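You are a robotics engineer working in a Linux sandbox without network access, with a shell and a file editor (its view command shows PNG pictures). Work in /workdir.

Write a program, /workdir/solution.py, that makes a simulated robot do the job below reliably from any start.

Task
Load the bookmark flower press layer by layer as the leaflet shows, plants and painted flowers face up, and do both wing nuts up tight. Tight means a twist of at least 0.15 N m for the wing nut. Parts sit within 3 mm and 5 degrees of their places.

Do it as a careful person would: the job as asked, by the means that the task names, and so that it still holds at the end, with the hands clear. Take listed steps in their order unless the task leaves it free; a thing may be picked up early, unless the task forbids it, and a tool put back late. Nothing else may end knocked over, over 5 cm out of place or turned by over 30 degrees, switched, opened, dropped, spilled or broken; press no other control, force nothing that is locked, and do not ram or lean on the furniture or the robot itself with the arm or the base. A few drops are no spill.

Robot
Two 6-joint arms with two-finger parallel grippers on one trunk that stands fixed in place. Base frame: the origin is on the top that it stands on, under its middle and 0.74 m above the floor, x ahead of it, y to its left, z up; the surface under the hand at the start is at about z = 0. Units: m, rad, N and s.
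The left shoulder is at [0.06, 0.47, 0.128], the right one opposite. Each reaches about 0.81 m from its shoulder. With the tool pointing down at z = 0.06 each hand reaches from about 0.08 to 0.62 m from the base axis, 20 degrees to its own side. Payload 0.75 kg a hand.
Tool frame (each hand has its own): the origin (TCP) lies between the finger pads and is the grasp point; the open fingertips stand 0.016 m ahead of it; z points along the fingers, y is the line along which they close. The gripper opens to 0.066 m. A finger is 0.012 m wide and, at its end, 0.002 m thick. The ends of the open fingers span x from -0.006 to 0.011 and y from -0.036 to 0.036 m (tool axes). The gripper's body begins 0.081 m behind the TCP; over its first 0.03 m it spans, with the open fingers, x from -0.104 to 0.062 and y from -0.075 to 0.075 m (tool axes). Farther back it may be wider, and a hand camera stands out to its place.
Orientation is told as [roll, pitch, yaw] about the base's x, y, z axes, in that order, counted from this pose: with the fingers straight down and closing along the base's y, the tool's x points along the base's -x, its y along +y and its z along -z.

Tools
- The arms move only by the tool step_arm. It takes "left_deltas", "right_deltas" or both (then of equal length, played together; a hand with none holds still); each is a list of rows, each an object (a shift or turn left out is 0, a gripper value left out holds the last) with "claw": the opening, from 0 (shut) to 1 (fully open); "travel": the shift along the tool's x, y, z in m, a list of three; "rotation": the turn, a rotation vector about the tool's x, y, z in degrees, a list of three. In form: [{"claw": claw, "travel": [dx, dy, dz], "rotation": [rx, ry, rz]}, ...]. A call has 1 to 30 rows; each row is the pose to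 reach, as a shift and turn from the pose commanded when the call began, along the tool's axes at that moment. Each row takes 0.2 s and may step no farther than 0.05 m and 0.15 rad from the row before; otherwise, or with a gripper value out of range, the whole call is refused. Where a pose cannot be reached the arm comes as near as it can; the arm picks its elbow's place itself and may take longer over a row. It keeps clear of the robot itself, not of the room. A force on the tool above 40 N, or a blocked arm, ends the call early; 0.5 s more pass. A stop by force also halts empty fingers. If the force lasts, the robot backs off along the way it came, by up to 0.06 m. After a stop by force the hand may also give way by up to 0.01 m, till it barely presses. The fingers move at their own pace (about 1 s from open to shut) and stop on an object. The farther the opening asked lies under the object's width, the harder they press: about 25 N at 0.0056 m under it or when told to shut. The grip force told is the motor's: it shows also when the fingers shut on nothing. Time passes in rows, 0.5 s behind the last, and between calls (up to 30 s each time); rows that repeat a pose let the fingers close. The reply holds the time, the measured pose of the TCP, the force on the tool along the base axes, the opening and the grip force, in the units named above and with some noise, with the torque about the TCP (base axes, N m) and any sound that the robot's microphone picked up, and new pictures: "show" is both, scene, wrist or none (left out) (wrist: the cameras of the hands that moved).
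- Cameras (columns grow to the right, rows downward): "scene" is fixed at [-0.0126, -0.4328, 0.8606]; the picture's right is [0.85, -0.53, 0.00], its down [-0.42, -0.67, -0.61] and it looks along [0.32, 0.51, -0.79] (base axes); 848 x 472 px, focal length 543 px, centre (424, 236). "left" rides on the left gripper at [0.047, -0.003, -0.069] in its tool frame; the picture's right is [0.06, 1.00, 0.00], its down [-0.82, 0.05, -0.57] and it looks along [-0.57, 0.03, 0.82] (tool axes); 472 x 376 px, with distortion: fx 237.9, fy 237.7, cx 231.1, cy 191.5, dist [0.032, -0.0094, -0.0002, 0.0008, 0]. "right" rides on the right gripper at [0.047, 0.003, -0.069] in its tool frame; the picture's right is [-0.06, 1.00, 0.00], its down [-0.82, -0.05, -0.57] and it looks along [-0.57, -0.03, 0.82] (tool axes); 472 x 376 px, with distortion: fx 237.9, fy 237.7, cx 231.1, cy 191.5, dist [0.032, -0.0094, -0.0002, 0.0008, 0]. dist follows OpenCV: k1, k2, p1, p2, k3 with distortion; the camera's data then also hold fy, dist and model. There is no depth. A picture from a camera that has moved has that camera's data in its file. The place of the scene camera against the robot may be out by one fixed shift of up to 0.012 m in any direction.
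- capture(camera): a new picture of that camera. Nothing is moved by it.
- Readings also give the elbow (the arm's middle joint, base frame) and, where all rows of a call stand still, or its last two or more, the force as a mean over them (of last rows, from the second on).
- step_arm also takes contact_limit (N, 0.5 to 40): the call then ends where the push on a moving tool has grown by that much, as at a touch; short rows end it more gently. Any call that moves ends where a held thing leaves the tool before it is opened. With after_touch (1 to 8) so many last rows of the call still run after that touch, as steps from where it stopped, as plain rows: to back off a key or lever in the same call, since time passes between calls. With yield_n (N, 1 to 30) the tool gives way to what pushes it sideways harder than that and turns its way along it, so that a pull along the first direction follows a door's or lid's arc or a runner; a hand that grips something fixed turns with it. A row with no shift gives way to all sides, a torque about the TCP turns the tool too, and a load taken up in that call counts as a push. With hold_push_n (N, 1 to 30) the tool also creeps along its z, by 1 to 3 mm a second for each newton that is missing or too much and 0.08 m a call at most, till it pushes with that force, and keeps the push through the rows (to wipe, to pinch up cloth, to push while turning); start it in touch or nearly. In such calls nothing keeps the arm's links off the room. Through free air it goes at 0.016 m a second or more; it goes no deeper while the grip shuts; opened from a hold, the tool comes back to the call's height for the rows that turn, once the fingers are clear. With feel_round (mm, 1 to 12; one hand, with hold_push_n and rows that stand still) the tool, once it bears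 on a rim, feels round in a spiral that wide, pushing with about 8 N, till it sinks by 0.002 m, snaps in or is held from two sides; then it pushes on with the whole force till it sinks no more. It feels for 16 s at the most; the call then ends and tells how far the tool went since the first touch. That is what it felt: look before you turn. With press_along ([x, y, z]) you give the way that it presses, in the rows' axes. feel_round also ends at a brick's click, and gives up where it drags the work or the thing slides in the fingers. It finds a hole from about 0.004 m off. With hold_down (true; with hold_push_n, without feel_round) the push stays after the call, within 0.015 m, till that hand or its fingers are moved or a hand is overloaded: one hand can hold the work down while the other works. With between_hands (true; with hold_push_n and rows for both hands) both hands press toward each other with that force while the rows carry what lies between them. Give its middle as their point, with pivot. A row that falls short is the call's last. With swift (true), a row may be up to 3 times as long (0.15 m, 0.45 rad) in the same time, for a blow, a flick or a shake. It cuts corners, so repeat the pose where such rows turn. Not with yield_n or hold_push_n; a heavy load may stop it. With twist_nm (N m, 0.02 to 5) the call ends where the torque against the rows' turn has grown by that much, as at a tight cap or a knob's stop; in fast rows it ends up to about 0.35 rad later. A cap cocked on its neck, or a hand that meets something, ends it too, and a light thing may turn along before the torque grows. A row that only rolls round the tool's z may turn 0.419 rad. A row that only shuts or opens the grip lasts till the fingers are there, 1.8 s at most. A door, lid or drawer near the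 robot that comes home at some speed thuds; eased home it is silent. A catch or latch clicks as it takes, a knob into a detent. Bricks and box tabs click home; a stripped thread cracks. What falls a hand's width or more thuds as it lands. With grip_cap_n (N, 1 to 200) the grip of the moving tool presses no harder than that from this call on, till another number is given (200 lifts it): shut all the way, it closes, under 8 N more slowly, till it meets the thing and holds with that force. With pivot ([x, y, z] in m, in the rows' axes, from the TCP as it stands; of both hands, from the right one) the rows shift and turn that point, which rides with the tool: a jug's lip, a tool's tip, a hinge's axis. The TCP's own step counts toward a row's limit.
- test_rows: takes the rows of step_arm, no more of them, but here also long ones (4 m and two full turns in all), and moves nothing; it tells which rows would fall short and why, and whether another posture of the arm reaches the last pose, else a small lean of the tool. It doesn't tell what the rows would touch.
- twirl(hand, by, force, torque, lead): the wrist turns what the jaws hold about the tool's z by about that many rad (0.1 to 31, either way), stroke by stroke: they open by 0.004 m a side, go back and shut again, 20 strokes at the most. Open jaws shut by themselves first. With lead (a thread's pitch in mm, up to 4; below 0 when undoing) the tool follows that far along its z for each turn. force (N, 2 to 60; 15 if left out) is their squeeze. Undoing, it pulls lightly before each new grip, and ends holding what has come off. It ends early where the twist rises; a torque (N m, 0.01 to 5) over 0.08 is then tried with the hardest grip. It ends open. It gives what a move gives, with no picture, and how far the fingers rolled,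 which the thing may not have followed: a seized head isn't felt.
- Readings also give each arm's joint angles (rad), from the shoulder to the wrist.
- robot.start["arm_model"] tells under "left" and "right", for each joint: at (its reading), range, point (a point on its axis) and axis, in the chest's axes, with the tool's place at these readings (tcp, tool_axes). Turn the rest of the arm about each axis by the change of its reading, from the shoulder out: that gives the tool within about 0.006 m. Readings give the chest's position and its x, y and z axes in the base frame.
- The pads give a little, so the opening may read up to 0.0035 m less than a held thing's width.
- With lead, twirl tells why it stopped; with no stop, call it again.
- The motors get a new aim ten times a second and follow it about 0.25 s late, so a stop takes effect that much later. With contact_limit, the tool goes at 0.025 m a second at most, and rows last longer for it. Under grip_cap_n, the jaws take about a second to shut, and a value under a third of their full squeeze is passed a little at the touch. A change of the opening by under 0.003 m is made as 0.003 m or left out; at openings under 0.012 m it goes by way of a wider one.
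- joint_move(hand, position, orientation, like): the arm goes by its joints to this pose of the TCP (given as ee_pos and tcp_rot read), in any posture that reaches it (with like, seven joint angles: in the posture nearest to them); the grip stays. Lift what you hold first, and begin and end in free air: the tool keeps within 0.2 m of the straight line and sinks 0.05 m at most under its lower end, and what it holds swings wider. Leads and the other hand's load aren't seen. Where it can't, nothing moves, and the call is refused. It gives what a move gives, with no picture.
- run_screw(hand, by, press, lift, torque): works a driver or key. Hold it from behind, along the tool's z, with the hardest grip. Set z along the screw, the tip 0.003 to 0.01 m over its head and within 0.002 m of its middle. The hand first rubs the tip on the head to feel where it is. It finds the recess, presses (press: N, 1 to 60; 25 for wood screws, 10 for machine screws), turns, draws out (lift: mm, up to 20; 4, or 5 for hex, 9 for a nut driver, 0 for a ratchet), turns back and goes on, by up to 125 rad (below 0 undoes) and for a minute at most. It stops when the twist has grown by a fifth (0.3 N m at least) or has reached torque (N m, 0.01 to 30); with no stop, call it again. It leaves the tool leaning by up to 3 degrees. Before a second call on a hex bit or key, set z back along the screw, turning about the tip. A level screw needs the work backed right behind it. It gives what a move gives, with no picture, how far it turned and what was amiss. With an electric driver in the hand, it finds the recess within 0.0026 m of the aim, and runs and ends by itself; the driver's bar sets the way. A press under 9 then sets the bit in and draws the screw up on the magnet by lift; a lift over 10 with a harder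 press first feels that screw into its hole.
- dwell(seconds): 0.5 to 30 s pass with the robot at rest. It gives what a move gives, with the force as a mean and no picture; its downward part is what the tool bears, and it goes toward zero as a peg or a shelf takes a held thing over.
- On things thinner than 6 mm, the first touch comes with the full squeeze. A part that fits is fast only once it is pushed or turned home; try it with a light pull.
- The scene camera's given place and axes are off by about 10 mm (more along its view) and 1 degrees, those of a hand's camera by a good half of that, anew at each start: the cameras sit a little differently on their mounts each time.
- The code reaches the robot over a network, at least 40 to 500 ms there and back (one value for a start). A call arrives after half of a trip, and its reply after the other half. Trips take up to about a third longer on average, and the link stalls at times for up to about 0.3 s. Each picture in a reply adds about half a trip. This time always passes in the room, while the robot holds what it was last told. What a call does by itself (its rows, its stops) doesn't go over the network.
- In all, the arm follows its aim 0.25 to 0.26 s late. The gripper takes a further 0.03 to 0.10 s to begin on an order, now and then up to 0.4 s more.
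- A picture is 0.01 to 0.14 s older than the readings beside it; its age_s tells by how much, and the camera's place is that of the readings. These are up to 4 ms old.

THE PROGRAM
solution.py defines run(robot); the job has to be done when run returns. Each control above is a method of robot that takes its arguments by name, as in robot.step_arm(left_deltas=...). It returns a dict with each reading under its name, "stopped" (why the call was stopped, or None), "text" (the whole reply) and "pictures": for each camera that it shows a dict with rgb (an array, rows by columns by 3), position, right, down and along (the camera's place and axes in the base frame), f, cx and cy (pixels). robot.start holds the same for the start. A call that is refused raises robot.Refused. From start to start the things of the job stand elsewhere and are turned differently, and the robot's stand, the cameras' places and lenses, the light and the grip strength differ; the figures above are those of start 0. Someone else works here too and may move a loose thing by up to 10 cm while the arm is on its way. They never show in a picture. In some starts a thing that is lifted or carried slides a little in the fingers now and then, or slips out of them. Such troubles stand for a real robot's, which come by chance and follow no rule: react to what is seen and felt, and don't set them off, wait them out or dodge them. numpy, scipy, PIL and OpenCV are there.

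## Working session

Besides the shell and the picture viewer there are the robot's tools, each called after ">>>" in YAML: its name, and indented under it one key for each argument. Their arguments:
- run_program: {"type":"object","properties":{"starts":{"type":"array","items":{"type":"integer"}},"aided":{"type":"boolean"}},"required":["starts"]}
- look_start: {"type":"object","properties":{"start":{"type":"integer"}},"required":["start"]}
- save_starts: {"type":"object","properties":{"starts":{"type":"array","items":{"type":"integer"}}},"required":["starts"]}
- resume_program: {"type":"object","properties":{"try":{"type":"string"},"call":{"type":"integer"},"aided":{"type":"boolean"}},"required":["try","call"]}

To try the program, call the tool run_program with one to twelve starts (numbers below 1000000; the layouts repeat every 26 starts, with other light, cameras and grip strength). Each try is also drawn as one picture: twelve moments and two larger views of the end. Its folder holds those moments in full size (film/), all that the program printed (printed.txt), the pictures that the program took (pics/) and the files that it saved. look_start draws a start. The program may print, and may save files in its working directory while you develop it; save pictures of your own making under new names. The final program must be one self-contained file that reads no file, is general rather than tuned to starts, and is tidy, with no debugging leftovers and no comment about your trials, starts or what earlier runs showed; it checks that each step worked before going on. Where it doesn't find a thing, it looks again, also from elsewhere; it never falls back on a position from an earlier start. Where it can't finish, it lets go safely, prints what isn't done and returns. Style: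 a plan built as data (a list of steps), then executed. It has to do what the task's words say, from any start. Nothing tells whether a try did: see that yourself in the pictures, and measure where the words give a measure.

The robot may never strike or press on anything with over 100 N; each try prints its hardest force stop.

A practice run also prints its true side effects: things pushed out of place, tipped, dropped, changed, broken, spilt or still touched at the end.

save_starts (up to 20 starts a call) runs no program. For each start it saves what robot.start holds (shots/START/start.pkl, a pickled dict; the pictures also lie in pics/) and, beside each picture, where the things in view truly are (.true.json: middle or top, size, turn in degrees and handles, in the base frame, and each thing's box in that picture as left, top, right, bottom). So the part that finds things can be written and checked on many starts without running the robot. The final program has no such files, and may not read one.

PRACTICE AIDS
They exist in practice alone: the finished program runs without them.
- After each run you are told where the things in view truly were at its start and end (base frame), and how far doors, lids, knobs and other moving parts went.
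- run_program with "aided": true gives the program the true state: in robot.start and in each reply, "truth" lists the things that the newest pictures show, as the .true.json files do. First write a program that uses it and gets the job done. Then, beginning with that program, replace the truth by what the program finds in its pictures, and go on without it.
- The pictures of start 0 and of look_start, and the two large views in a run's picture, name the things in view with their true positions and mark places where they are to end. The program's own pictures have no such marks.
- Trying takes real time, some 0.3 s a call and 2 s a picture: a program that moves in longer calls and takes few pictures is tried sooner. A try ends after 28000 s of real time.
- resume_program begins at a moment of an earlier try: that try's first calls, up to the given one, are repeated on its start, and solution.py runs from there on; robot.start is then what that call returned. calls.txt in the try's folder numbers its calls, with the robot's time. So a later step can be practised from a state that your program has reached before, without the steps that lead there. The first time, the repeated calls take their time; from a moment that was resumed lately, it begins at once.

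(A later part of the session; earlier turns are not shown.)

```bash
cd /workdir; cat runs/043_start221/printed.txt; wc -l src/*.py solution.py; cat dev.py
```

```text
Trouble with the blotter: the blotter does not lie in its place.
Trouble with the top board: the top board lies where no hand can take it.
Trouble with the top board: the top board lies where no hand can take it.
Trouble with the top board: the top board lies where no hand can take it.
Trouble with the top board: the top board lies where no hand can take it.
Trouble with the top board: the top board lies where no hand can take it.
The right wing nut is tight with 0.41 N m.
The left wing nut is tight with 0.47 N m.
The press is loaded and both wing nuts are tight.
   151 src/a_geom.py
   122 src/b_view.py
   119 src/c_grid.py
   285 src/d_edges.py
   117 src/e_nut.py
   291 src/f_find.py
    57 src/g_room.py
   387 src/h_arm.py
   505 src/m_job.py
   241 src/n_nuts.py
   300 src/o_screw.py
    79 src/w_debug.py
    87 src/z_main.py
  2633 solution.py
  5374 total
import glob,pickle,json,os
for f in sorted(glob.glob('/workdir/src/[a-w]_*.py')): exec(compile(open(f).read(),f,'exec'))
np.set_printoptions(precision=4,suppress=True,linewidth=170)
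def load(path):
    p=json.load(open(path[:-4]+'.json')); p['rgb']=cv2.imread(path)[...,::-1]; return View(p)
def bgr(v,k=1):
    im=np.ascontiguousarray(v.rgb[...,::-1]).astype(np.uint8)
    return cv2.resize(im,None,fx=k,fy=k,interpolation=cv2.INTER_CUBIC) if k!=1 else im
def dots(im,pts,col=(0,0,255),k=1,r=0):
    for p in np.reshape(pts,(-1,2)):
        if np.abs(p).max()<5000: cv2.circle(im,tuple(np.round((p+.5)*k-.5).astype(int)),r,col,-1)
    return im
def montage(ims,n,path='/workdir/tmp/a.png'):
    ims=list(ims)
    while len(ims)%n: ims.append(ims[0]*0)
    cv2.imwrite(path,np.vstack([np.hstack(ims[i:i+n]) for i in range(0,len(ims),n)]))
def rectify(v,z,x0,x1,y0,y1,res):
    X,Y=np.meshgrid(np.arange(x1,x0,-res),np.arange(y1,y0,-res),indexing='ij')
    px=v.project(np.stack([X,Y,X*0+z],-1)).astype(np.float32)
    return cv2.remap(bgr(v),px[...,0],px[...,1],cv2.INTER_CUBIC)
SPREAD=np.array([.02,.02,.02,.08,.08,.08])
def tool(r,h): return frame(Rotation.from_euler('xyz',r[h+'_tcp_rot']).as_matrix()@TOOL_DOWN,r[h+'_ee_pos'])
MATY={0:.035,20:.035,14:.085,19:.085,22:.085}
def matpose(s): return flat_frame(.375,MATY.get(s%26,-.015),0,0)
NOM=[(STRIP,flat_frame(x,y,.021,np.pi/2)) for x in(-.1,-.005,.09) for y in(-.255,.255)]+[(BASE,flat_frame(-.015,0,.022,np.pi/2)),(BOARD,flat_frame(.095,0,.02,np.pi/2))]
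DEBUG['offline']=True
def vload(run,n):
    s=pickle.load(open(f'{run}/views/{n:03d}.pkl','rb')); v=View.__new__(View); v.__dict__.update(s)
    v.rgb=v.rgb.astype(np.float32); v.hidden=np.unpackbits(v.hidden)[:v.height*v.width].reshape(v.height,v.width).copy(); return v
def lastrun(s=None): return sorted(glob.glob('/workdir/runs/*_start%s'%('*' if s is None else s)))[-1]
def allviews():
    out=[]
    for s in pickle.load(open('/workdir/tmp/V.pkl','rb')):
        v=View.__new__(View); v.__dict__.update(s); v.rgb=v.rgb.astype(np.float32); out.append(v)
    return out
def show(run,ns,k=1.3,n=3):
    ims=[]
    for i in ns:
        im=bgr(vload(run,i),k); cv2.putText(im,str(i),(5,20),0,.7,(0,0,255),2); ims.append(im)
    montage(ims,n)
def crop(v,p,k=4,size=400,poses=(),label=None):
    M=np.array([[k,0,size/2-k*p[0]],[0,k,size/2-k*p[1]]])
    im=cv2.warpAffine(bgr(v),M,(size,size),flags=cv2.INTER_CUBIC)
    for pose,col in zip(poses,((0,0,255),(0,255,0),(255,0,255))):
        for _,px in NUT.outlines(v,pose):
            cv2.polylines(im,[np.round((px*k+M[:,2])*16).astype(np.int32)],True,col,1,cv2.LINE_AA,4)
    if label is not None: cv2.putText(im,str(label),(5,20),0,.7,(0,0,255),2)
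    return im
def tips(run,ns,k=3,size=480,n=4,z=.012):
    run=glob.glob('/workdir/runs/'+run+'*')[0]
    montage([crop(v,v.project(apply(v.tool,[0,0,z])),k,size,label=i) for i in ns for v in [vload(run,i)]],n)
```

View /workdir/runs/043_start222/film.png

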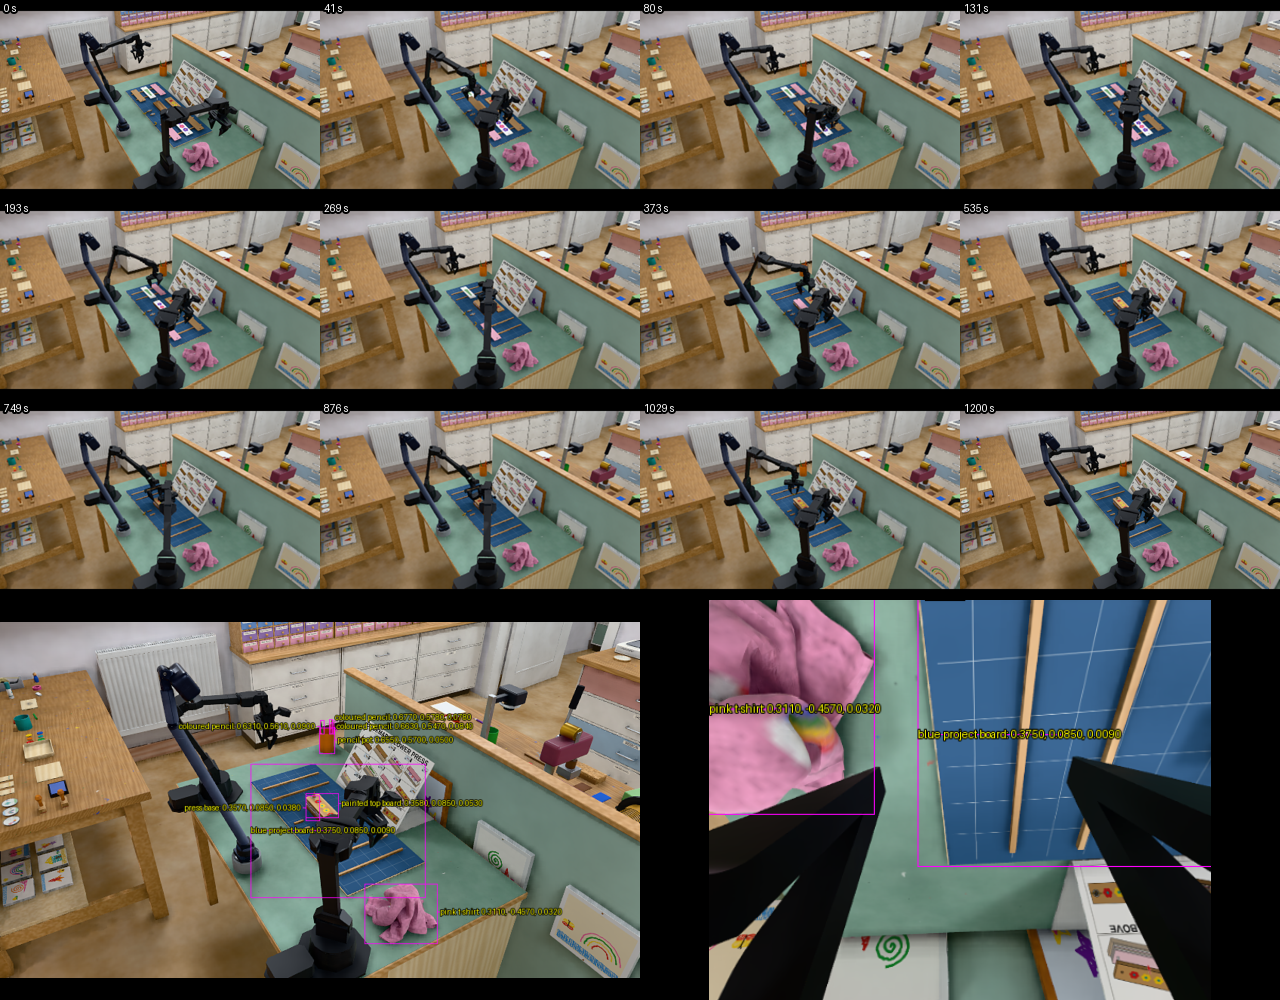

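```bash
cd /workdir; python - <<'E'
import cv2,glob,numpy as np
fs=sorted(glob.glob('runs/043_start222/pics/*.png'))[-12:]
ims=[]
for f in fs:
    im=cv2.resize(cv2.imread(f),(472,376)); cv2.putText(im,f.split('/')[-1],(5,20),0,.7,(0,0,255),2); ims.append(im)
cv2.imwrite('tmp/a.png',np.vstack([np.hstack(ims[i:i+4]) for i in range(0,12,4)]))
E
tail -30 runs/043_start222/calls.txt | cut -c1-200
```

```text
504 1156.0 s step_arm
505 1156.1 s capture
506 1159.2 s step_arm
507 1161.8 s step_arm
508 1163.2 s step_arm
509 1163.3 s capture
510 1165.4 s step_arm
511 1167.0 s step_arm
512 1168.2 s step_arm
513 1169.2 s step_arm
514 1170.2 s step_arm
515 1171.0 s step_arm
516 1172.6 s step_arm
517 1177.1 s step_arm
518 1178.3 s step_arm
519 1179.5 s step_arm
520 1180.7 s step_arm
521 1181.6 s step_arm
522 1183.2 s step_arm
523 1184.6 s step_arm
524 1186.0 s step_arm
525 1187.4 s step_arm
526 1189.0 s step_arm
527 1189.0 s capture
528 1190.4 s step_arm
529 1191.6 s step_arm
530 1192.4 s joint_move
531 1195.0 s step_arm
532 1195.8 s joint_move
533 1200.4 s step_arm
```

View /workdir/tmp/a.png

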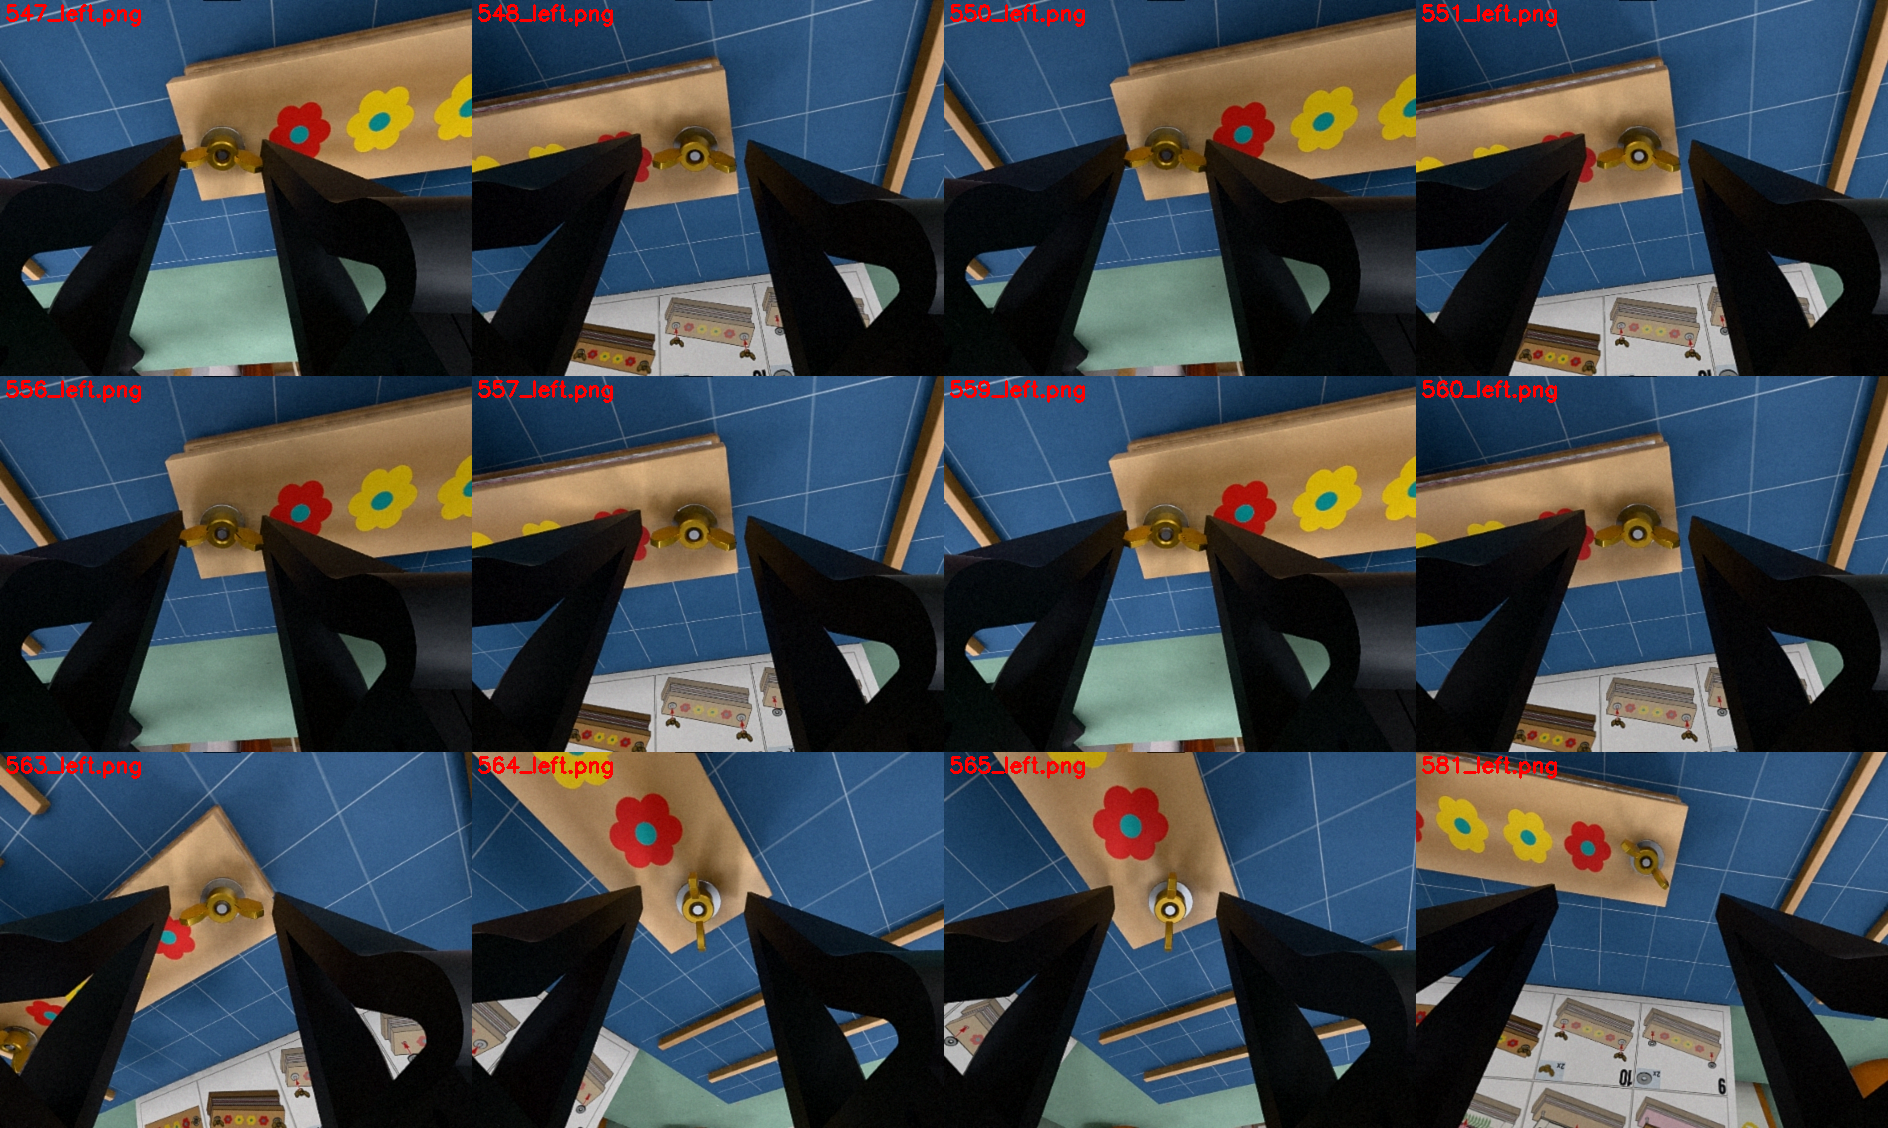

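```bash
cd /workdir; python - <<'E'
import cv2,glob,numpy as np
fs=sorted(glob.glob('runs/043_start222/pics/*_right.png'))[-3:]+['runs/043_start222/pics/563_left.png']
ims=[]
for f in fs:
    im=cv2.resize(cv2.imread(f),None,fx=1.7,fy=1.7,interpolation=cv2.INTER_CUBIC); cv2.putText(im,f.split('/')[-1],(5,20),0,.7,(0,0,255),2); ims.append(im)
cv2.imwrite('tmp/a.png',np.vstack([np.hstack(ims[i:i+2]) for i in range(0,4,2)]))
E
cat src/m_job.py
```

```text
# ---------------------------------------------------------------- the workplace

class Grasp:
    """A way to take a part: by which arm, with the tool where, and how wide the fingers open and close.

    Without a width, the part may come to sit in the fingers anyhow. Grounded fingertips touch what it lies on.
    """

    def __init__(self, arm, tool, part_pose, width, opening, cost=0.0, grounded=False):
        self.arm, self.tool, self.width, self.opening = arm, tool, width, opening
        self.cost, self.grounded = cost, grounded
        self.held = inverse(tool) @ part_pose

    @property
    def holds(self):
        return abs(self.arm.gap - self.width + 0.001) < 0.0035 if self.width else self.arm.gap > 0.0015


class Bench:
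    """What is known of the things on the table, and looking for them."""

    FIRST_LOOKS = [((0.24, 0.27, 0.22), -0.3), ((0.3, 0.24, 0.25), -0.4), ((0.24, 0.33, 0.2), -0.15)]
    BEARING_LOOKS = [((-0.13, 0.22, 0.22), -0.3), ((-0.13, 0.27, 0.2), -0.2), ((-0.08, 0.2, 0.25), -0.4)]
    SEARCH_LOOKS = [((-0.04, 0.13, 0.17), -1.57, -0.1), ((-0.13, 0.27, 0.22), 0.0, -0.3),
                    ((-0.19, 0.12, 0.2), -1.57, -0.35), ((-0.17, 0.1, 0.2), 0.0, -0.3),
                    ((-0.01, 0.33, 0.2), -1.57, -0.2), ((0.05, 0.12, 0.2), -1.57, -0.3),
                    ((-0.17, 0.3, 0.2), -1.57, -0.3), ((-0.02, 0.24, 0.22), 0.0, -0.3)]

    def __init__(self, robot):
        self.rig = Rig(robot)
        self.arms = list(self.rig.arms.values())
        self.parts = []
        self.mirages = []
        self.press = None
        self.stack = []
        self.pending = None
        self.washers = set()
        self.nuts = {}
        self.busy = set()
        self.carried = self.brought = None
        self.missed = []
        self.retrying = False

    @property
    def stack_top(self):
        return BASE_TOP + sum(SHAPES[kind].height for kind in self.stack)

    def tops(self):
        """What may lie uppermost on the press, and how high: after a mishap also the layer that is being laid."""
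        yield self.stack[-1] if self.stack else 'base', self.stack_top
        if self.retrying and self.pending:
            yield self.pending, self.stack_top + SHAPES[self.pending].height

    def bolt(self, end):
        """The tip of the bolt at the left (1) or right (-1) end of the press."""
        return apply(self.press, [end * HOLE_SPAN / 2, 0, BOLT_TOP - BASE_TOP])

    def own_arm(self, end):
        return next(arm for arm in self.arms if arm.side == end)

    def find_mat(self):
        """Tells each arm roughly where the mat lies, from places that are given by the readings alone."""
        for arm in sorted(self.arms, key=lambda a: -a.side * a.told[1, 3]):
            for (x, y, z), lean in self.FIRST_LOOKS:
                arm.reset_to(tool_at((x, y * arm.side, z), 0.0, lean))
                if arm.calibrate(self.rig.call('capture', camera=arm.hand), 200):
                    break
            else:
                raise Trouble(f'the {arm.hand} camera does not make out the mat')

    def take_bearings(self, arm):
        """Seats an arm afresh, from a place where its camera sees much of the mat's grid and rim."""
        for (x, y, z), lean in self.BEARING_LOOKS:
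            reply = arm.over_to(tool_at((x, y * arm.side, z), 0.0, lean), look=False, show=True, hold=2, claw=FULL_GAP)
            if arm.calibrate(reply, 600):
                break
        self.note(arm.look(reply))

    # ------------------------------------------------------------ sharing the space

    def rest(self, arm):
        arm.over_to(tool_at((-0.08, 0.36 * arm.side, 0.19), 0.0), look=False)
        self.busy.discard(arm)

    def use(self, arm):
        """Sends the other arm out of the way."""
        for other in self.arms:
            if other is not arm and (other in self.busy or abs(other.pose[1, 3]) < 0.33):
                self.rest(other)
        self.busy.add(arm)

    def press_block(self):
        """The base with what lies on it, but for the last two millimetres, which things on it may reach down to."""
        return Block(self.press, (*-BASE.half, -BASE_TOP), (*BASE.half, self.stack_top - BASE_TOP - 0.002))

    def over_press(self, points, margin):
        return (np.abs(apply(inverse(self.press), points)[..., :2]) < BASE.half + margin).all(-1)

    def headroom(self, points):
        """How far the points stay over the table, the mat, its rails and the press."""
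        floor = np.select([over_rail(points, 0.0015), on_mat(points, 0.002)], [RAIL_TOP, MAT_TOP], 0.0)
        if self.press is not None:
            floor[self.over_press(points, 0.001)] = self.stack_top
        return float((points[:, 2] - floor).min())

    def blocks(self, arm, without=None):
        """The things to keep clear of."""
        blocks = [LEAFLET, Block(arm.place, (-0.047, -0.047, 0), (0.047, 0.047, 0.06)),
                  Block(arm.place, (-0.022, -0.022, 0), (0.022, 0.022, 1.0))]
        if self.press is not None and without != 'press':
            blocks.append(self.press_block())
            for end in (-1, 1):
                top = np.array([0.017, 0.017, 0.015] if end in self.nuts else [0.004, 0.004, 0.001])
                blocks.append(Block(frame(None, self.bolt(end)), (*-top[:2], -BOLT_TOP), top))
        return blocks + [Block(part.pose, *part.shape.box) for part in self.parts if part is not without]

    def clearance(self, arm, tool, gap, without=None):
        points = arm.hull(tool, gap)
        return min(block.distance(points) for block in self.blocks(arm, without))

    def strain(self, arm, tool, gap, without=None):
        """What it costs to have the tool at a pose: nothing in easy reach and in the clear, endless if impossible."""
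        slack = arm.slack(tool)
        if slack < 0.08 or arm.slack(raised(tool, max(tool[2, 3], TRAVEL_HEIGHT + 0.01))) < 0.03:
            return np.inf
        room = min(self.clearance(arm, tool, gap, without), apply(tool, BODY)[:, 2].min() - RAIL_TOP)
        return 3 * max(0.0, 0.4 - slack) + 150 * max(0.0, 0.005 - room) if room > 0.001 else np.inf

    def misgivings(self, tool):
        """What it costs to try a grasp or a look like one that has missed."""
        return sum(1.0 for pose in self.missed if (np.abs(difference(tool, pose)) < [0.008] * 3 + [0.15] * 3).all())

    # ------------------------------------------------------------ keeping track of things

    def loose(self, part):
        """Whether a sighting is of a loose part, not of the leaflet, the press, its painting or what is on a bolt."""
        place, eye = part.pose[:3, 3], part.view.pose[:3, 3]
        if LEAFLET.distance(np.linspace(place, eye, 60)) < 0.005 or np.linalg.norm(place - eye) > 0.42:
            return False
        if self.press is None:
            return True
        if any(np.linalg.norm((part.middle - mirage)[:2]) < 0.015 for mirage in self.mirages):
            return False
        sight = np.linspace(2 * place - eye, eye, 400)
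        if part.shape in (WASHER, NUT):
            taken = self.washers if part.shape is WASHER else self.nuts
            seats = [np.r_[self.bolt(end)[:2], self.stack_top + 0.004] for end in taken]
        else:
            square = abs(wrap(yaw_of(part.pose) - yaw_of(self.press), np.pi)) < 0.1 and place[2] < BOLT_TOP - 0.002
            seats = [np.r_[self.press[:2, 3], self.stack_top]] * int(square)
        if any(np.linalg.norm(sight - seat, axis=1).min() < 0.009 for seat in seats):
            return False
        return self.press_block().distance(np.linspace(part.middle, eye, 60)) > 0

    def without_nuts(self, view):
        """The picture with the nuts that are on their bolts blotted out."""
        view = view.copy()
        for nut in self.nuts.values():
            NUT.hide(view, nut.pose, 5)
        return view

    def note(self, view, kind=None):
        """Takes in the parts that a picture shows, in place of what was known of those spots."""
        view = self.without_nuts(view)
        if kind == 'wing nut':
            finders = [find_nuts]
        elif kind == 'washer':
            finders = [find_leaning_washers if self.retrying else find_washers]
        else:
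            finders = [find_leaning_slabs if self.retrying else find_slabs, find_washers]
        seen = [part for finder in finders for part in finder(view, (MAT_TOP + RAIL_TOP) / 2)]
        if self.press is None:
            self.press = next((press for top in self.tops() for press in find_presses(view, *top)), None)
        elif self.retrying:
            seen += [part for finder in finders for part in finder(view, BOARD_TOP)
                     if self.over_press(part.middle, 0.02)]
        seen = distinct([part for part in seen if self.loose(part)])
        self.parts = seen + [old for old in self.parts if self.loose(old) and
                             all(np.linalg.norm((old.middle - new.middle)[:2]) > 0.015 for new in seen)]
        trace('noted', [(p.kind, np.round(p.pose[:3, 3] * 1e3).tolist()) for p in seen])
        return seen

    def search(self, found, what):
        """Looks round with both hands till found() holds."""
        for (x, y, z), heading, lean in self.SEARCH_LOOKS:
            for arm in sorted(self.arms, key=lambda a: a not in self.busy):
                target = tool_at((x, y * arm.side, z), heading * arm.side, lean)
                if found():
                    return
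                if arm.slack(target) > 0.1 and self.clearance(arm, target, FULL_GAP) > 0.01:
                    self.use(arm)
                    self.note(arm.over_to(target, claw=FULL_GAP), what)
        if not found():
            raise Trouble(f'no {what} is to be seen')

    def known(self, kind):
        self.search(lambda: any(part.kind == kind for part in self.parts), kind)
        return [part for part in self.parts if part.kind == kind]

    def find_press(self):
        self.search(lambda: self.press is not None, 'press')

    def see_press(self, view):
        """Measures the press anew by its top layer and its bolts; tells whether it was made out."""
        view = self.without_nuts(view)
        searches = [(ON_MAT * [0.5, 0.5, 1, 1, 1, 0.4], (8, 4, 2)), (ON_MAT, (24, 16, 8, 4, 2))]
        top, top_share = None, -1.0
        for search, (kind, height) in itertools.product(searches, self.tops()):
            if top_share < 0.6:
                shape = THREADED_BOARD if self.washers else SHAPES[kind]
                found = fit_outline([view], shape, raised(self.press, height), *search)
                top, top_share = max((top, top_share), found[:2], key=lambda fit: fit[1])
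        guess = flat_frame(*top[:2, 3], BASE_TOP, yaw_of(top))
        stayed = np.abs(apply(guess, BASE.holes) - apply(self.press, BASE.holes)).max() < 0.003
        near, far = (3, 2, 1.5, 1.5), (7, 5, 3, 2, 1.5, 1.5)
        starts = [(guess, near), (guess, far)] + [(self.press, near)] * int(stayed)
        bolts, spread = Bolts(top[2, 3], self.washers), ON_MAT * [0.12, 0.12, 1, 1, 1, 0.12]
        fits = [fit_outline([view], bolts, start, spread, reaches) for start, reaches in starts]
        press, share, _ = max(fits, key=lambda fit: fit[1])
        trace('press', top[:2, 3] * 1e3, '%.2f' % top_share, press[:2, 3] * 1e3, '%.2f %.2f' % (np.degrees(yaw_of(press)), share), ['%.2f' % fit[1] for fit in fits])
        if top_share < 0.4 or (share < 0.4 and not stayed and not self.nuts):
            return False
        self.press = press if share >= 0.4 else guess if self.nuts else self.press
        for end, nut in self.nuts.items():
            nut.pose = frame(nut.pose[:3, :3], np.r_[self.bolt(end)[:2], nut.pose[2, 3]])
        return True

    def look_at_press(self, end=0):
        """A near picture in which the press is made out, by the hands in turn; searches where it has gone."""
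        for attempt in range(6):
            self.find_press()
            sides = [end] if end else [-1, 1]
            looks = [(arm, tool_at(self.press[:3, 3] * [1, 1, 0] + [0, 0.045 * side, 0.14 + 0.01 * attempt],
                                   -side * heading, -0.15))
                     for side in sides for arm in self.arms for heading in ((1.57, 0.8), (0.8, 0.0))[attempt % 2]]
            arm, tool = min(looks, key=lambda look: self.strain(*look, FULL_GAP) + 0.3 * (look[0] in self.busy))
            self.use(arm)
            view = arm.over_to(tool, claw=FULL_GAP)
            if self.see_press(view):
                return view
            if attempt % 2:
                self.press = None
                self.note(view)
        raise Trouble('the press is not to be made out')

    def take_stock(self, kind, end):
        """After a mishap: forgets where the loose parts lay, and gives a new picture of the press."""
        self.parts, self.mirages = [], []
        view = self.look_at_press(end)
        self.note(view, kind)
        return view


# ---------------------------------------------------------------- layers and washers

class Loader(Bench):
    """Puts the flat parts over the bolts."""

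    GRIP = {STRIP: 12, BOARD: 25, WASHER: 25}
    ENTRY = 0.005

    def seat(self, arm, shape, end, bottom):
        """The pose of a flat part over the bolts, with its underside at this height."""
        if shape is not WASHER:
            return raised(self.press, bottom + shape.height) @ flat_frame(0, 0, 0, (arm.side > 0) * np.pi)
        return flat_frame(*self.bolt(end)[:2], bottom + shape.height, -arm.side * np.pi / 4)

    def grasps(self, part, end):
        """The ways to take a flat part that let an arm both fetch it and put it over the bolts."""
        shape = part.shape
        if shape is WASHER and part.pose[2, 2] < 0.96:
            x, y, z = part.pose[:3, 2]
            uphill = flat_frame(*part.pose[:3, 3], np.arctan2(-y, -x)) @ frame(turn([0, -np.arccos(z), 0]))
            ways = [(uphill, 0.0025, 0.0), (uphill @ flat_frame(0, 0, 0, np.pi), -0.0025, 0.0)]
            depth, opening = 0.003, 0.028
        elif shape is WASHER:
            level = frame(turn(np.cross([0, 0, 1.0], part.pose[:3, 2])), part.pose[:3, 3])
            ways = [(level @ flat_frame(0, 0, 0, yaw), 0.0, 0.1 * abs(yaw))
                    for yaw in np.radians([0, 30, -30, 60, -60, 90, -90])]
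            depth, opening = 0.005, 0.03
        else:
            offsets = (0.062, 0.075, 0.03) if shape is STRIP else (0.045, 0.062, 0.03, 0.08)
            ways = [(part.pose @ flat_frame(0, 0, 0, yaw), offset, 0.15 * rank)
                    for yaw in (0, np.pi) for rank, offset in enumerate(offsets)]
            depth, opening = 0.009, FULL_GAP
        view = part.view.copy()
        shape.hide(view, part.pose, 2)
        for (pose, offset, cost), lean, arm in itertools.product(ways, (0.0, 0.2, 0.35), self.arms):
            tool = pose @ tool_at((-offset, 0, -depth), 0.0, lean) @ frame(None, (-0.003, 0, -TIP))
            tips = apply(tool, finger_points(opening, [0]))
            lift = max(0.0, 0.0008 - self.headroom(tips))
            tool = shifted(tool, [0, 0, lift])
            grasp = Grasp(arm, tool, pose, 2 * shape.half[1], opening, grounded=lift > 0.002)
            low, high = (self.seat(arm, shape, end, z) @ inverse(grasp.held) for z in (self.stack_top, 0.1))
            swing = abs(wrap(yaw_of(low) - yaw_of(tool)))
            cost += lean + 0.1 * (arm not in self.busy) + 0.5 * (arm.side == -end) + max(0.0, swing - 1.2)
            cost += self.misgivings(tool)
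            if not self.over_press(pose[:3, 3], 0.0):
                spots = apply(tool, finger_points(opening + 0.002, [0]))[:, :2]
                cost += 1 + 4 * sum(cluttered(view, np.insert(spots, 2, z, 1)) for z in (pose[2, 3] - 0.003, RAIL_TOP))
            yield cost, grasp, (tool, shifted(tool, [0, 0, 0.08]), low, high)

    def best_grasp(self, part, options):
        """The cheapest of the options whose poses are in easy reach and clear of other things."""
        best = None
        for cost, grasp, poses in sorted(options, key=lambda option: option[0]):
            if best is not None and cost >= best.cost:
                break
            slack = 1.0
            for pose in poses:
                slack = min(slack, grasp.arm.slack(pose)) if slack > 0.08 else slack
            room = self.clearance(grasp.arm, grasp.tool, grasp.opening, part) if slack > 0.08 else 0.0
            grasp.cost = cost + 3 * max(0.0, 0.4 - slack) + 150 * max(0.0, 0.005 - room)
            if room > 0.001 and (best is None or grasp.cost < best.cost):
                best = grasp
        return best

    def go_over(self, kind, end):
        """Brings a hand over a part of this kind, checks that it is still there, and gives the grasp for it."""
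        for _ in range(8):
            choices = [(self.best_grasp(part, self.grasps(part, end)), part) for part in self.known(kind)]
            choices = [choice for choice in choices if choice[0] is not None]
            if not choices:
                raise Trouble(f'the {kind} lies where no hand can take it')
            grasp, part = min(choices, key=lambda c: c[0].cost - end * c[1].pose[1, 3])
            arm = grasp.arm
            self.use(arm)
            self.parts.remove(part)
            view = arm.over_to(shifted(grasp.tool, [0, 0, 0.08]), claw=grasp.opening)
            seen = [new for new in self.note(view, kind)
                    if new.kind == kind and np.linalg.norm((new.pose - part.pose)[:3, 3]) < 0.012]
            if seen and seen[0].pose[2, 2] < 0.96:
                seen[0].pose, _ = fit_leaning([part.view, view], part.shape, seen[0].pose)
            grasp = seen and self.best_grasp(seen[0], [o for o in self.grasps(seen[0], end) if o[1].arm is arm])
            if not grasp:
                continue
            pose = grasp.tool @ grasp.held
            closer = arm.over_to(shifted(grasp.tool, [0, 0, 0.024]))
            found, _ = fit_leaning([view, closer], part.shape, pose)
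            if angle_between(found[:3, 2], pose[:3, 2]) > 0.2:
                seen[0].pose = found
            elif fit_outline([closer], part.shape, found, ON_MAT, (5, 2))[1] > 0.5:
                if part.shape is WASHER:
                    found = frame(turn(np.cross(pose[:3, 2], found[:3, 2])) @ pose[:3, :3], found[:3, 3])
                pose = found
                grasp.tool = pose @ inverse(grasp.held)
                trace('grasp', kind, arm.hand, pose[:3, 3] * 1e3, np.degrees(yaw_of(pose)), 'held', grasp.held[:3, 3] * 1e3, 'cost %.2f' % grasp.cost)
                self.parts.remove(seen[0])
                return grasp
        raise Trouble(f'the {kind} is not where it was seen')

    def close_on(self, grasp, force):
        """Lowers the open fingers round a part and shuts them."""
        arm, pose = grasp.arm, grasp.tool @ grasp.held
        tips = finger_points(grasp.opening, [0])[[1, 7]]
        level = apply(grasp.tool, tips)[:, 2].mean()

        def above():
            return apply(arm.pose, tips)[:, 2].mean() - level

        self.missed.append(grasp.tool)
        arm.settle(shifted(grasp.tool, [0, 0, 0.02]), tips, (0.0015, 0.004, 0.04))
        arm.go(shifted(grasp.tool, [0, 0, 0.001]), pace=0.006)
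        if above() < 0.006:
            arm.settle(grasp.tool, tips, (0.001, 0.0008, 0.04), tries=6)
        if 0.0012 < above() < 0.006:
            arm.dip(tips, level, 1)
        if above() > 0.0025:
            raise Trouble('the fingers do not get down round the part')
        if grasp.grounded:
            arm.bear_down(0.028)
        arm.grip(0.0, grip_cap_n=force)
        trace('gripped', arm.gap, 'off', difference(arm.pose, grasp.tool) * 1e3)
        grasp.held = inverse(arm.pose) @ pose
        if not grasp.holds:
            raise Trouble('the fingers did not close on the part')
        self.missed.pop()

    def see_held(self, grasp, shape, view):
        """Measures anew how a part sits in the fingers, since it may have slid."""
        if not grasp.holds:
            raise Trouble('the part has slipped out of the fingers')
        held, share = fit_held(view, shape, grasp.held)
        trace('held', difference(held, grasp.held) * 1e3, '%.2f' % share)
        if share < 0.5:
            if grasp.width:
                raise Trouble('the part in the fingers is not to be made out')
            return 0.0
        moved = np.abs(apply(held, shape.holes) - apply(grasp.held, shape.holes)).max()
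        grasp.held = held
        return moved

    def thread(self, grasp, shape, end):
        """Lowers a held part till the bolts are in its holes."""
        arm = grasp.arm

        def tool(bottom):
            return self.seat(arm, shape, end, bottom) @ inverse(grasp.held)

        for _ in range(6):
            if shape is WASHER and abs(grasp.held[0, 2]) > 0.55:
                raise Trouble('the washer has tipped in the fingers')
            aside = [0, 0, 0.03] if shape is WASHER else [-0.06, 0, 0.012]
            view = arm.over_to(shifted(tool(BOLT_TOP + 0.01), aside))
            self.see_held(grasp, shape, view)
            shape.hide(view, view.tool @ grasp.held)
            if not self.see_press(view):
                raise Trouble('the press is not where it was')
            arm.go(shifted(tool(BOLT_TOP + 0.01), [0, 0, aside[2]]))
            self.see_held(grasp, shape, arm.go_and_look(tool(BOLT_TOP + 0.007), pace=0.008))
            for _ in range(3):
                mouths = apply(grasp.held, shape.mouths())
                arm.settle(tool(BOLT_TOP - 0.001), mouths, (0.0005, 0.0015, 0.035), above=0.005)
                if self.see_held(grasp, shape, arm.look()) < 0.0006:
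                    break
            arm.dip(mouths, BOLT_TOP - self.ENTRY, 1 if shape is WASHER else 3)
            self.see_held(grasp, shape, arm.look())
            errors = apply(arm.pose @ grasp.held, shape.mouths()) - apply(tool(BOLT_TOP) @ grasp.held, shape.mouths())
            trace('entry', errors.ravel() * 1e3, 'pitch %.2f' % grasp.held[0, 2], arm.force)
            if errors[:, 2].max() < -0.0018 and np.linalg.norm(errors[:, :2], axis=1).max() < 0.0045:
                return
            arm.rise(arm.pose[2, 3] + 0.012, pace=0.004)
        raise Trouble('the holes do not go over the bolts')

    def lower(self, grasp, shape):
        """Slides a layer down the bolts till the fingers all but touch the stack."""
        arm = grasp.arm
        entered = self.seat(arm, shape, 0, BOLT_TOP) @ inverse(grasp.held)
        lowest = min(apply(entered, finger_points(grasp.width, [0]))[:, 2].min(), BOLT_TOP)
        final = shifted(entered, [0, 0, self.stack_top + 0.0015 - lowest])
        way = arm.pose[2, 3] - final[2, 3]
        for left in np.linspace(way, 0, int(np.ceil(way / 0.013)) + 1)[1:]:
            arm.go(shifted(final, [0, 0, left]), pace=0.003)
            trace('lower', difference(arm.pose, final) * 1e3, arm.force)

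    def push_home(self, end, heading):
        """Strokes down, with a fingertip on each side of the bolt, a washer that hangs on it; gives a new picture."""
        arm = self.own_arm(end)

        def tool(height):
            return tool_at((*self.bolt(end)[:2], height), heading) @ frame(None, (-0.003, 0, -TIP))

        self.use(arm)
        arm.over_to(tool(BOLT_TOP + 0.015), claw=0.013)
        arm.settle(tool(BOLT_TOP + 0.012), limits=(0.001, 0.003, 0.05), tries=8)
        arm.go(tool(self.stack_top + WASHER.height + 0.001), pace=0.002)
        trace('pushed home', difference(arm.pose, tool(self.stack_top + WASHER.height)) * 1e3, arm.force)
        arm.grip(0.032)
        return arm.go_and_look(tool(TRAVEL_HEIGHT - TIP), pace=0.015)

    def put_back(self, grasp):
        """Lays a held part down where it was taken from."""
        grasp.arm.over_to(shifted(grasp.tool, [0, 0, 0.02]), look=False)
        grasp.arm.go(shifted(grasp.tool, [0, 0, 0.001]), pace=0.004)

    def lies_in_place(self, view, kind, end):
        """Whether a picture shows the part flat on the stack, round the bolts."""
        shape = SHAPES[kind]
        wanted = self.seat(self.arms[0], shape, end, self.stack_top)
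        pose, share, _ = fit_outline([view], shape, wanted, ON_MAT * [0.1, 0.1, 1, 1, 1, 0.1], (4, 3, 2, 1.5))
        errors = apply(pose, shape.holes) - apply(wanted, shape.holes)
        trace('in place?', errors.ravel() * 1e3, '%.2f' % share, shape is WASHER or (slab_kind(view, pose), is_grained(view, pose)))
        if np.abs(errors).max() > 0.0035:
            return False
        if shape is WASHER:
            return share > 0.5
        return share > 0.35 and slab_kind(view, pose) == kind and not (kind == 'card' and is_grained(view, pose))

    def count_in(self, view, kind, end):
        """Counts a part as done if it lies in its place, a washer also after some help; tells whether it does."""
        headings = [np.pi / 4, -np.pi / 4] if kind == 'washer' else []
        while not self.lies_in_place(view, kind, end):
            if not headings or any(self.over_press(part.middle, 0.0) for part in self.note(view, kind)):
                return False
            view = self.push_home(end, headings.pop())
        if kind == 'washer':
            self.washers.add(end)
        else:
            self.stack.append(kind)
        self.pending = None
        self.see_press(view)
        return True

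    def lay(self, kind, end):
        """Puts a layer over both bolts, or a washer over the bolt at this end."""
        shape = SHAPES[kind]
        self.pending = None if shape is WASHER else kind
        if self.retrying and self.count_in(self.take_stock(kind, end), kind, end):
            return
        self.find_press()
        grasp = self.go_over(kind, end)
        arm = grasp.arm
        self.close_on(grasp, self.GRIP[shape])
        self.carried = grasp
        self.see_held(grasp, shape, arm.go_and_look(shifted(arm.pose, [0, 0, 0.025]), pace=0.008))
        self.thread(grasp, shape, end)
        self.carried = None
        if shape is not WASHER:
            self.lower(grasp, shape)
        arm.grip(grasp.opening)
        view = arm.go_and_look(raised(arm.pose, TRAVEL_HEIGHT), pace=0.015)
        if not self.count_in(view, kind, end):
            raise Trouble(f'the {kind} does not lie in its place')
```

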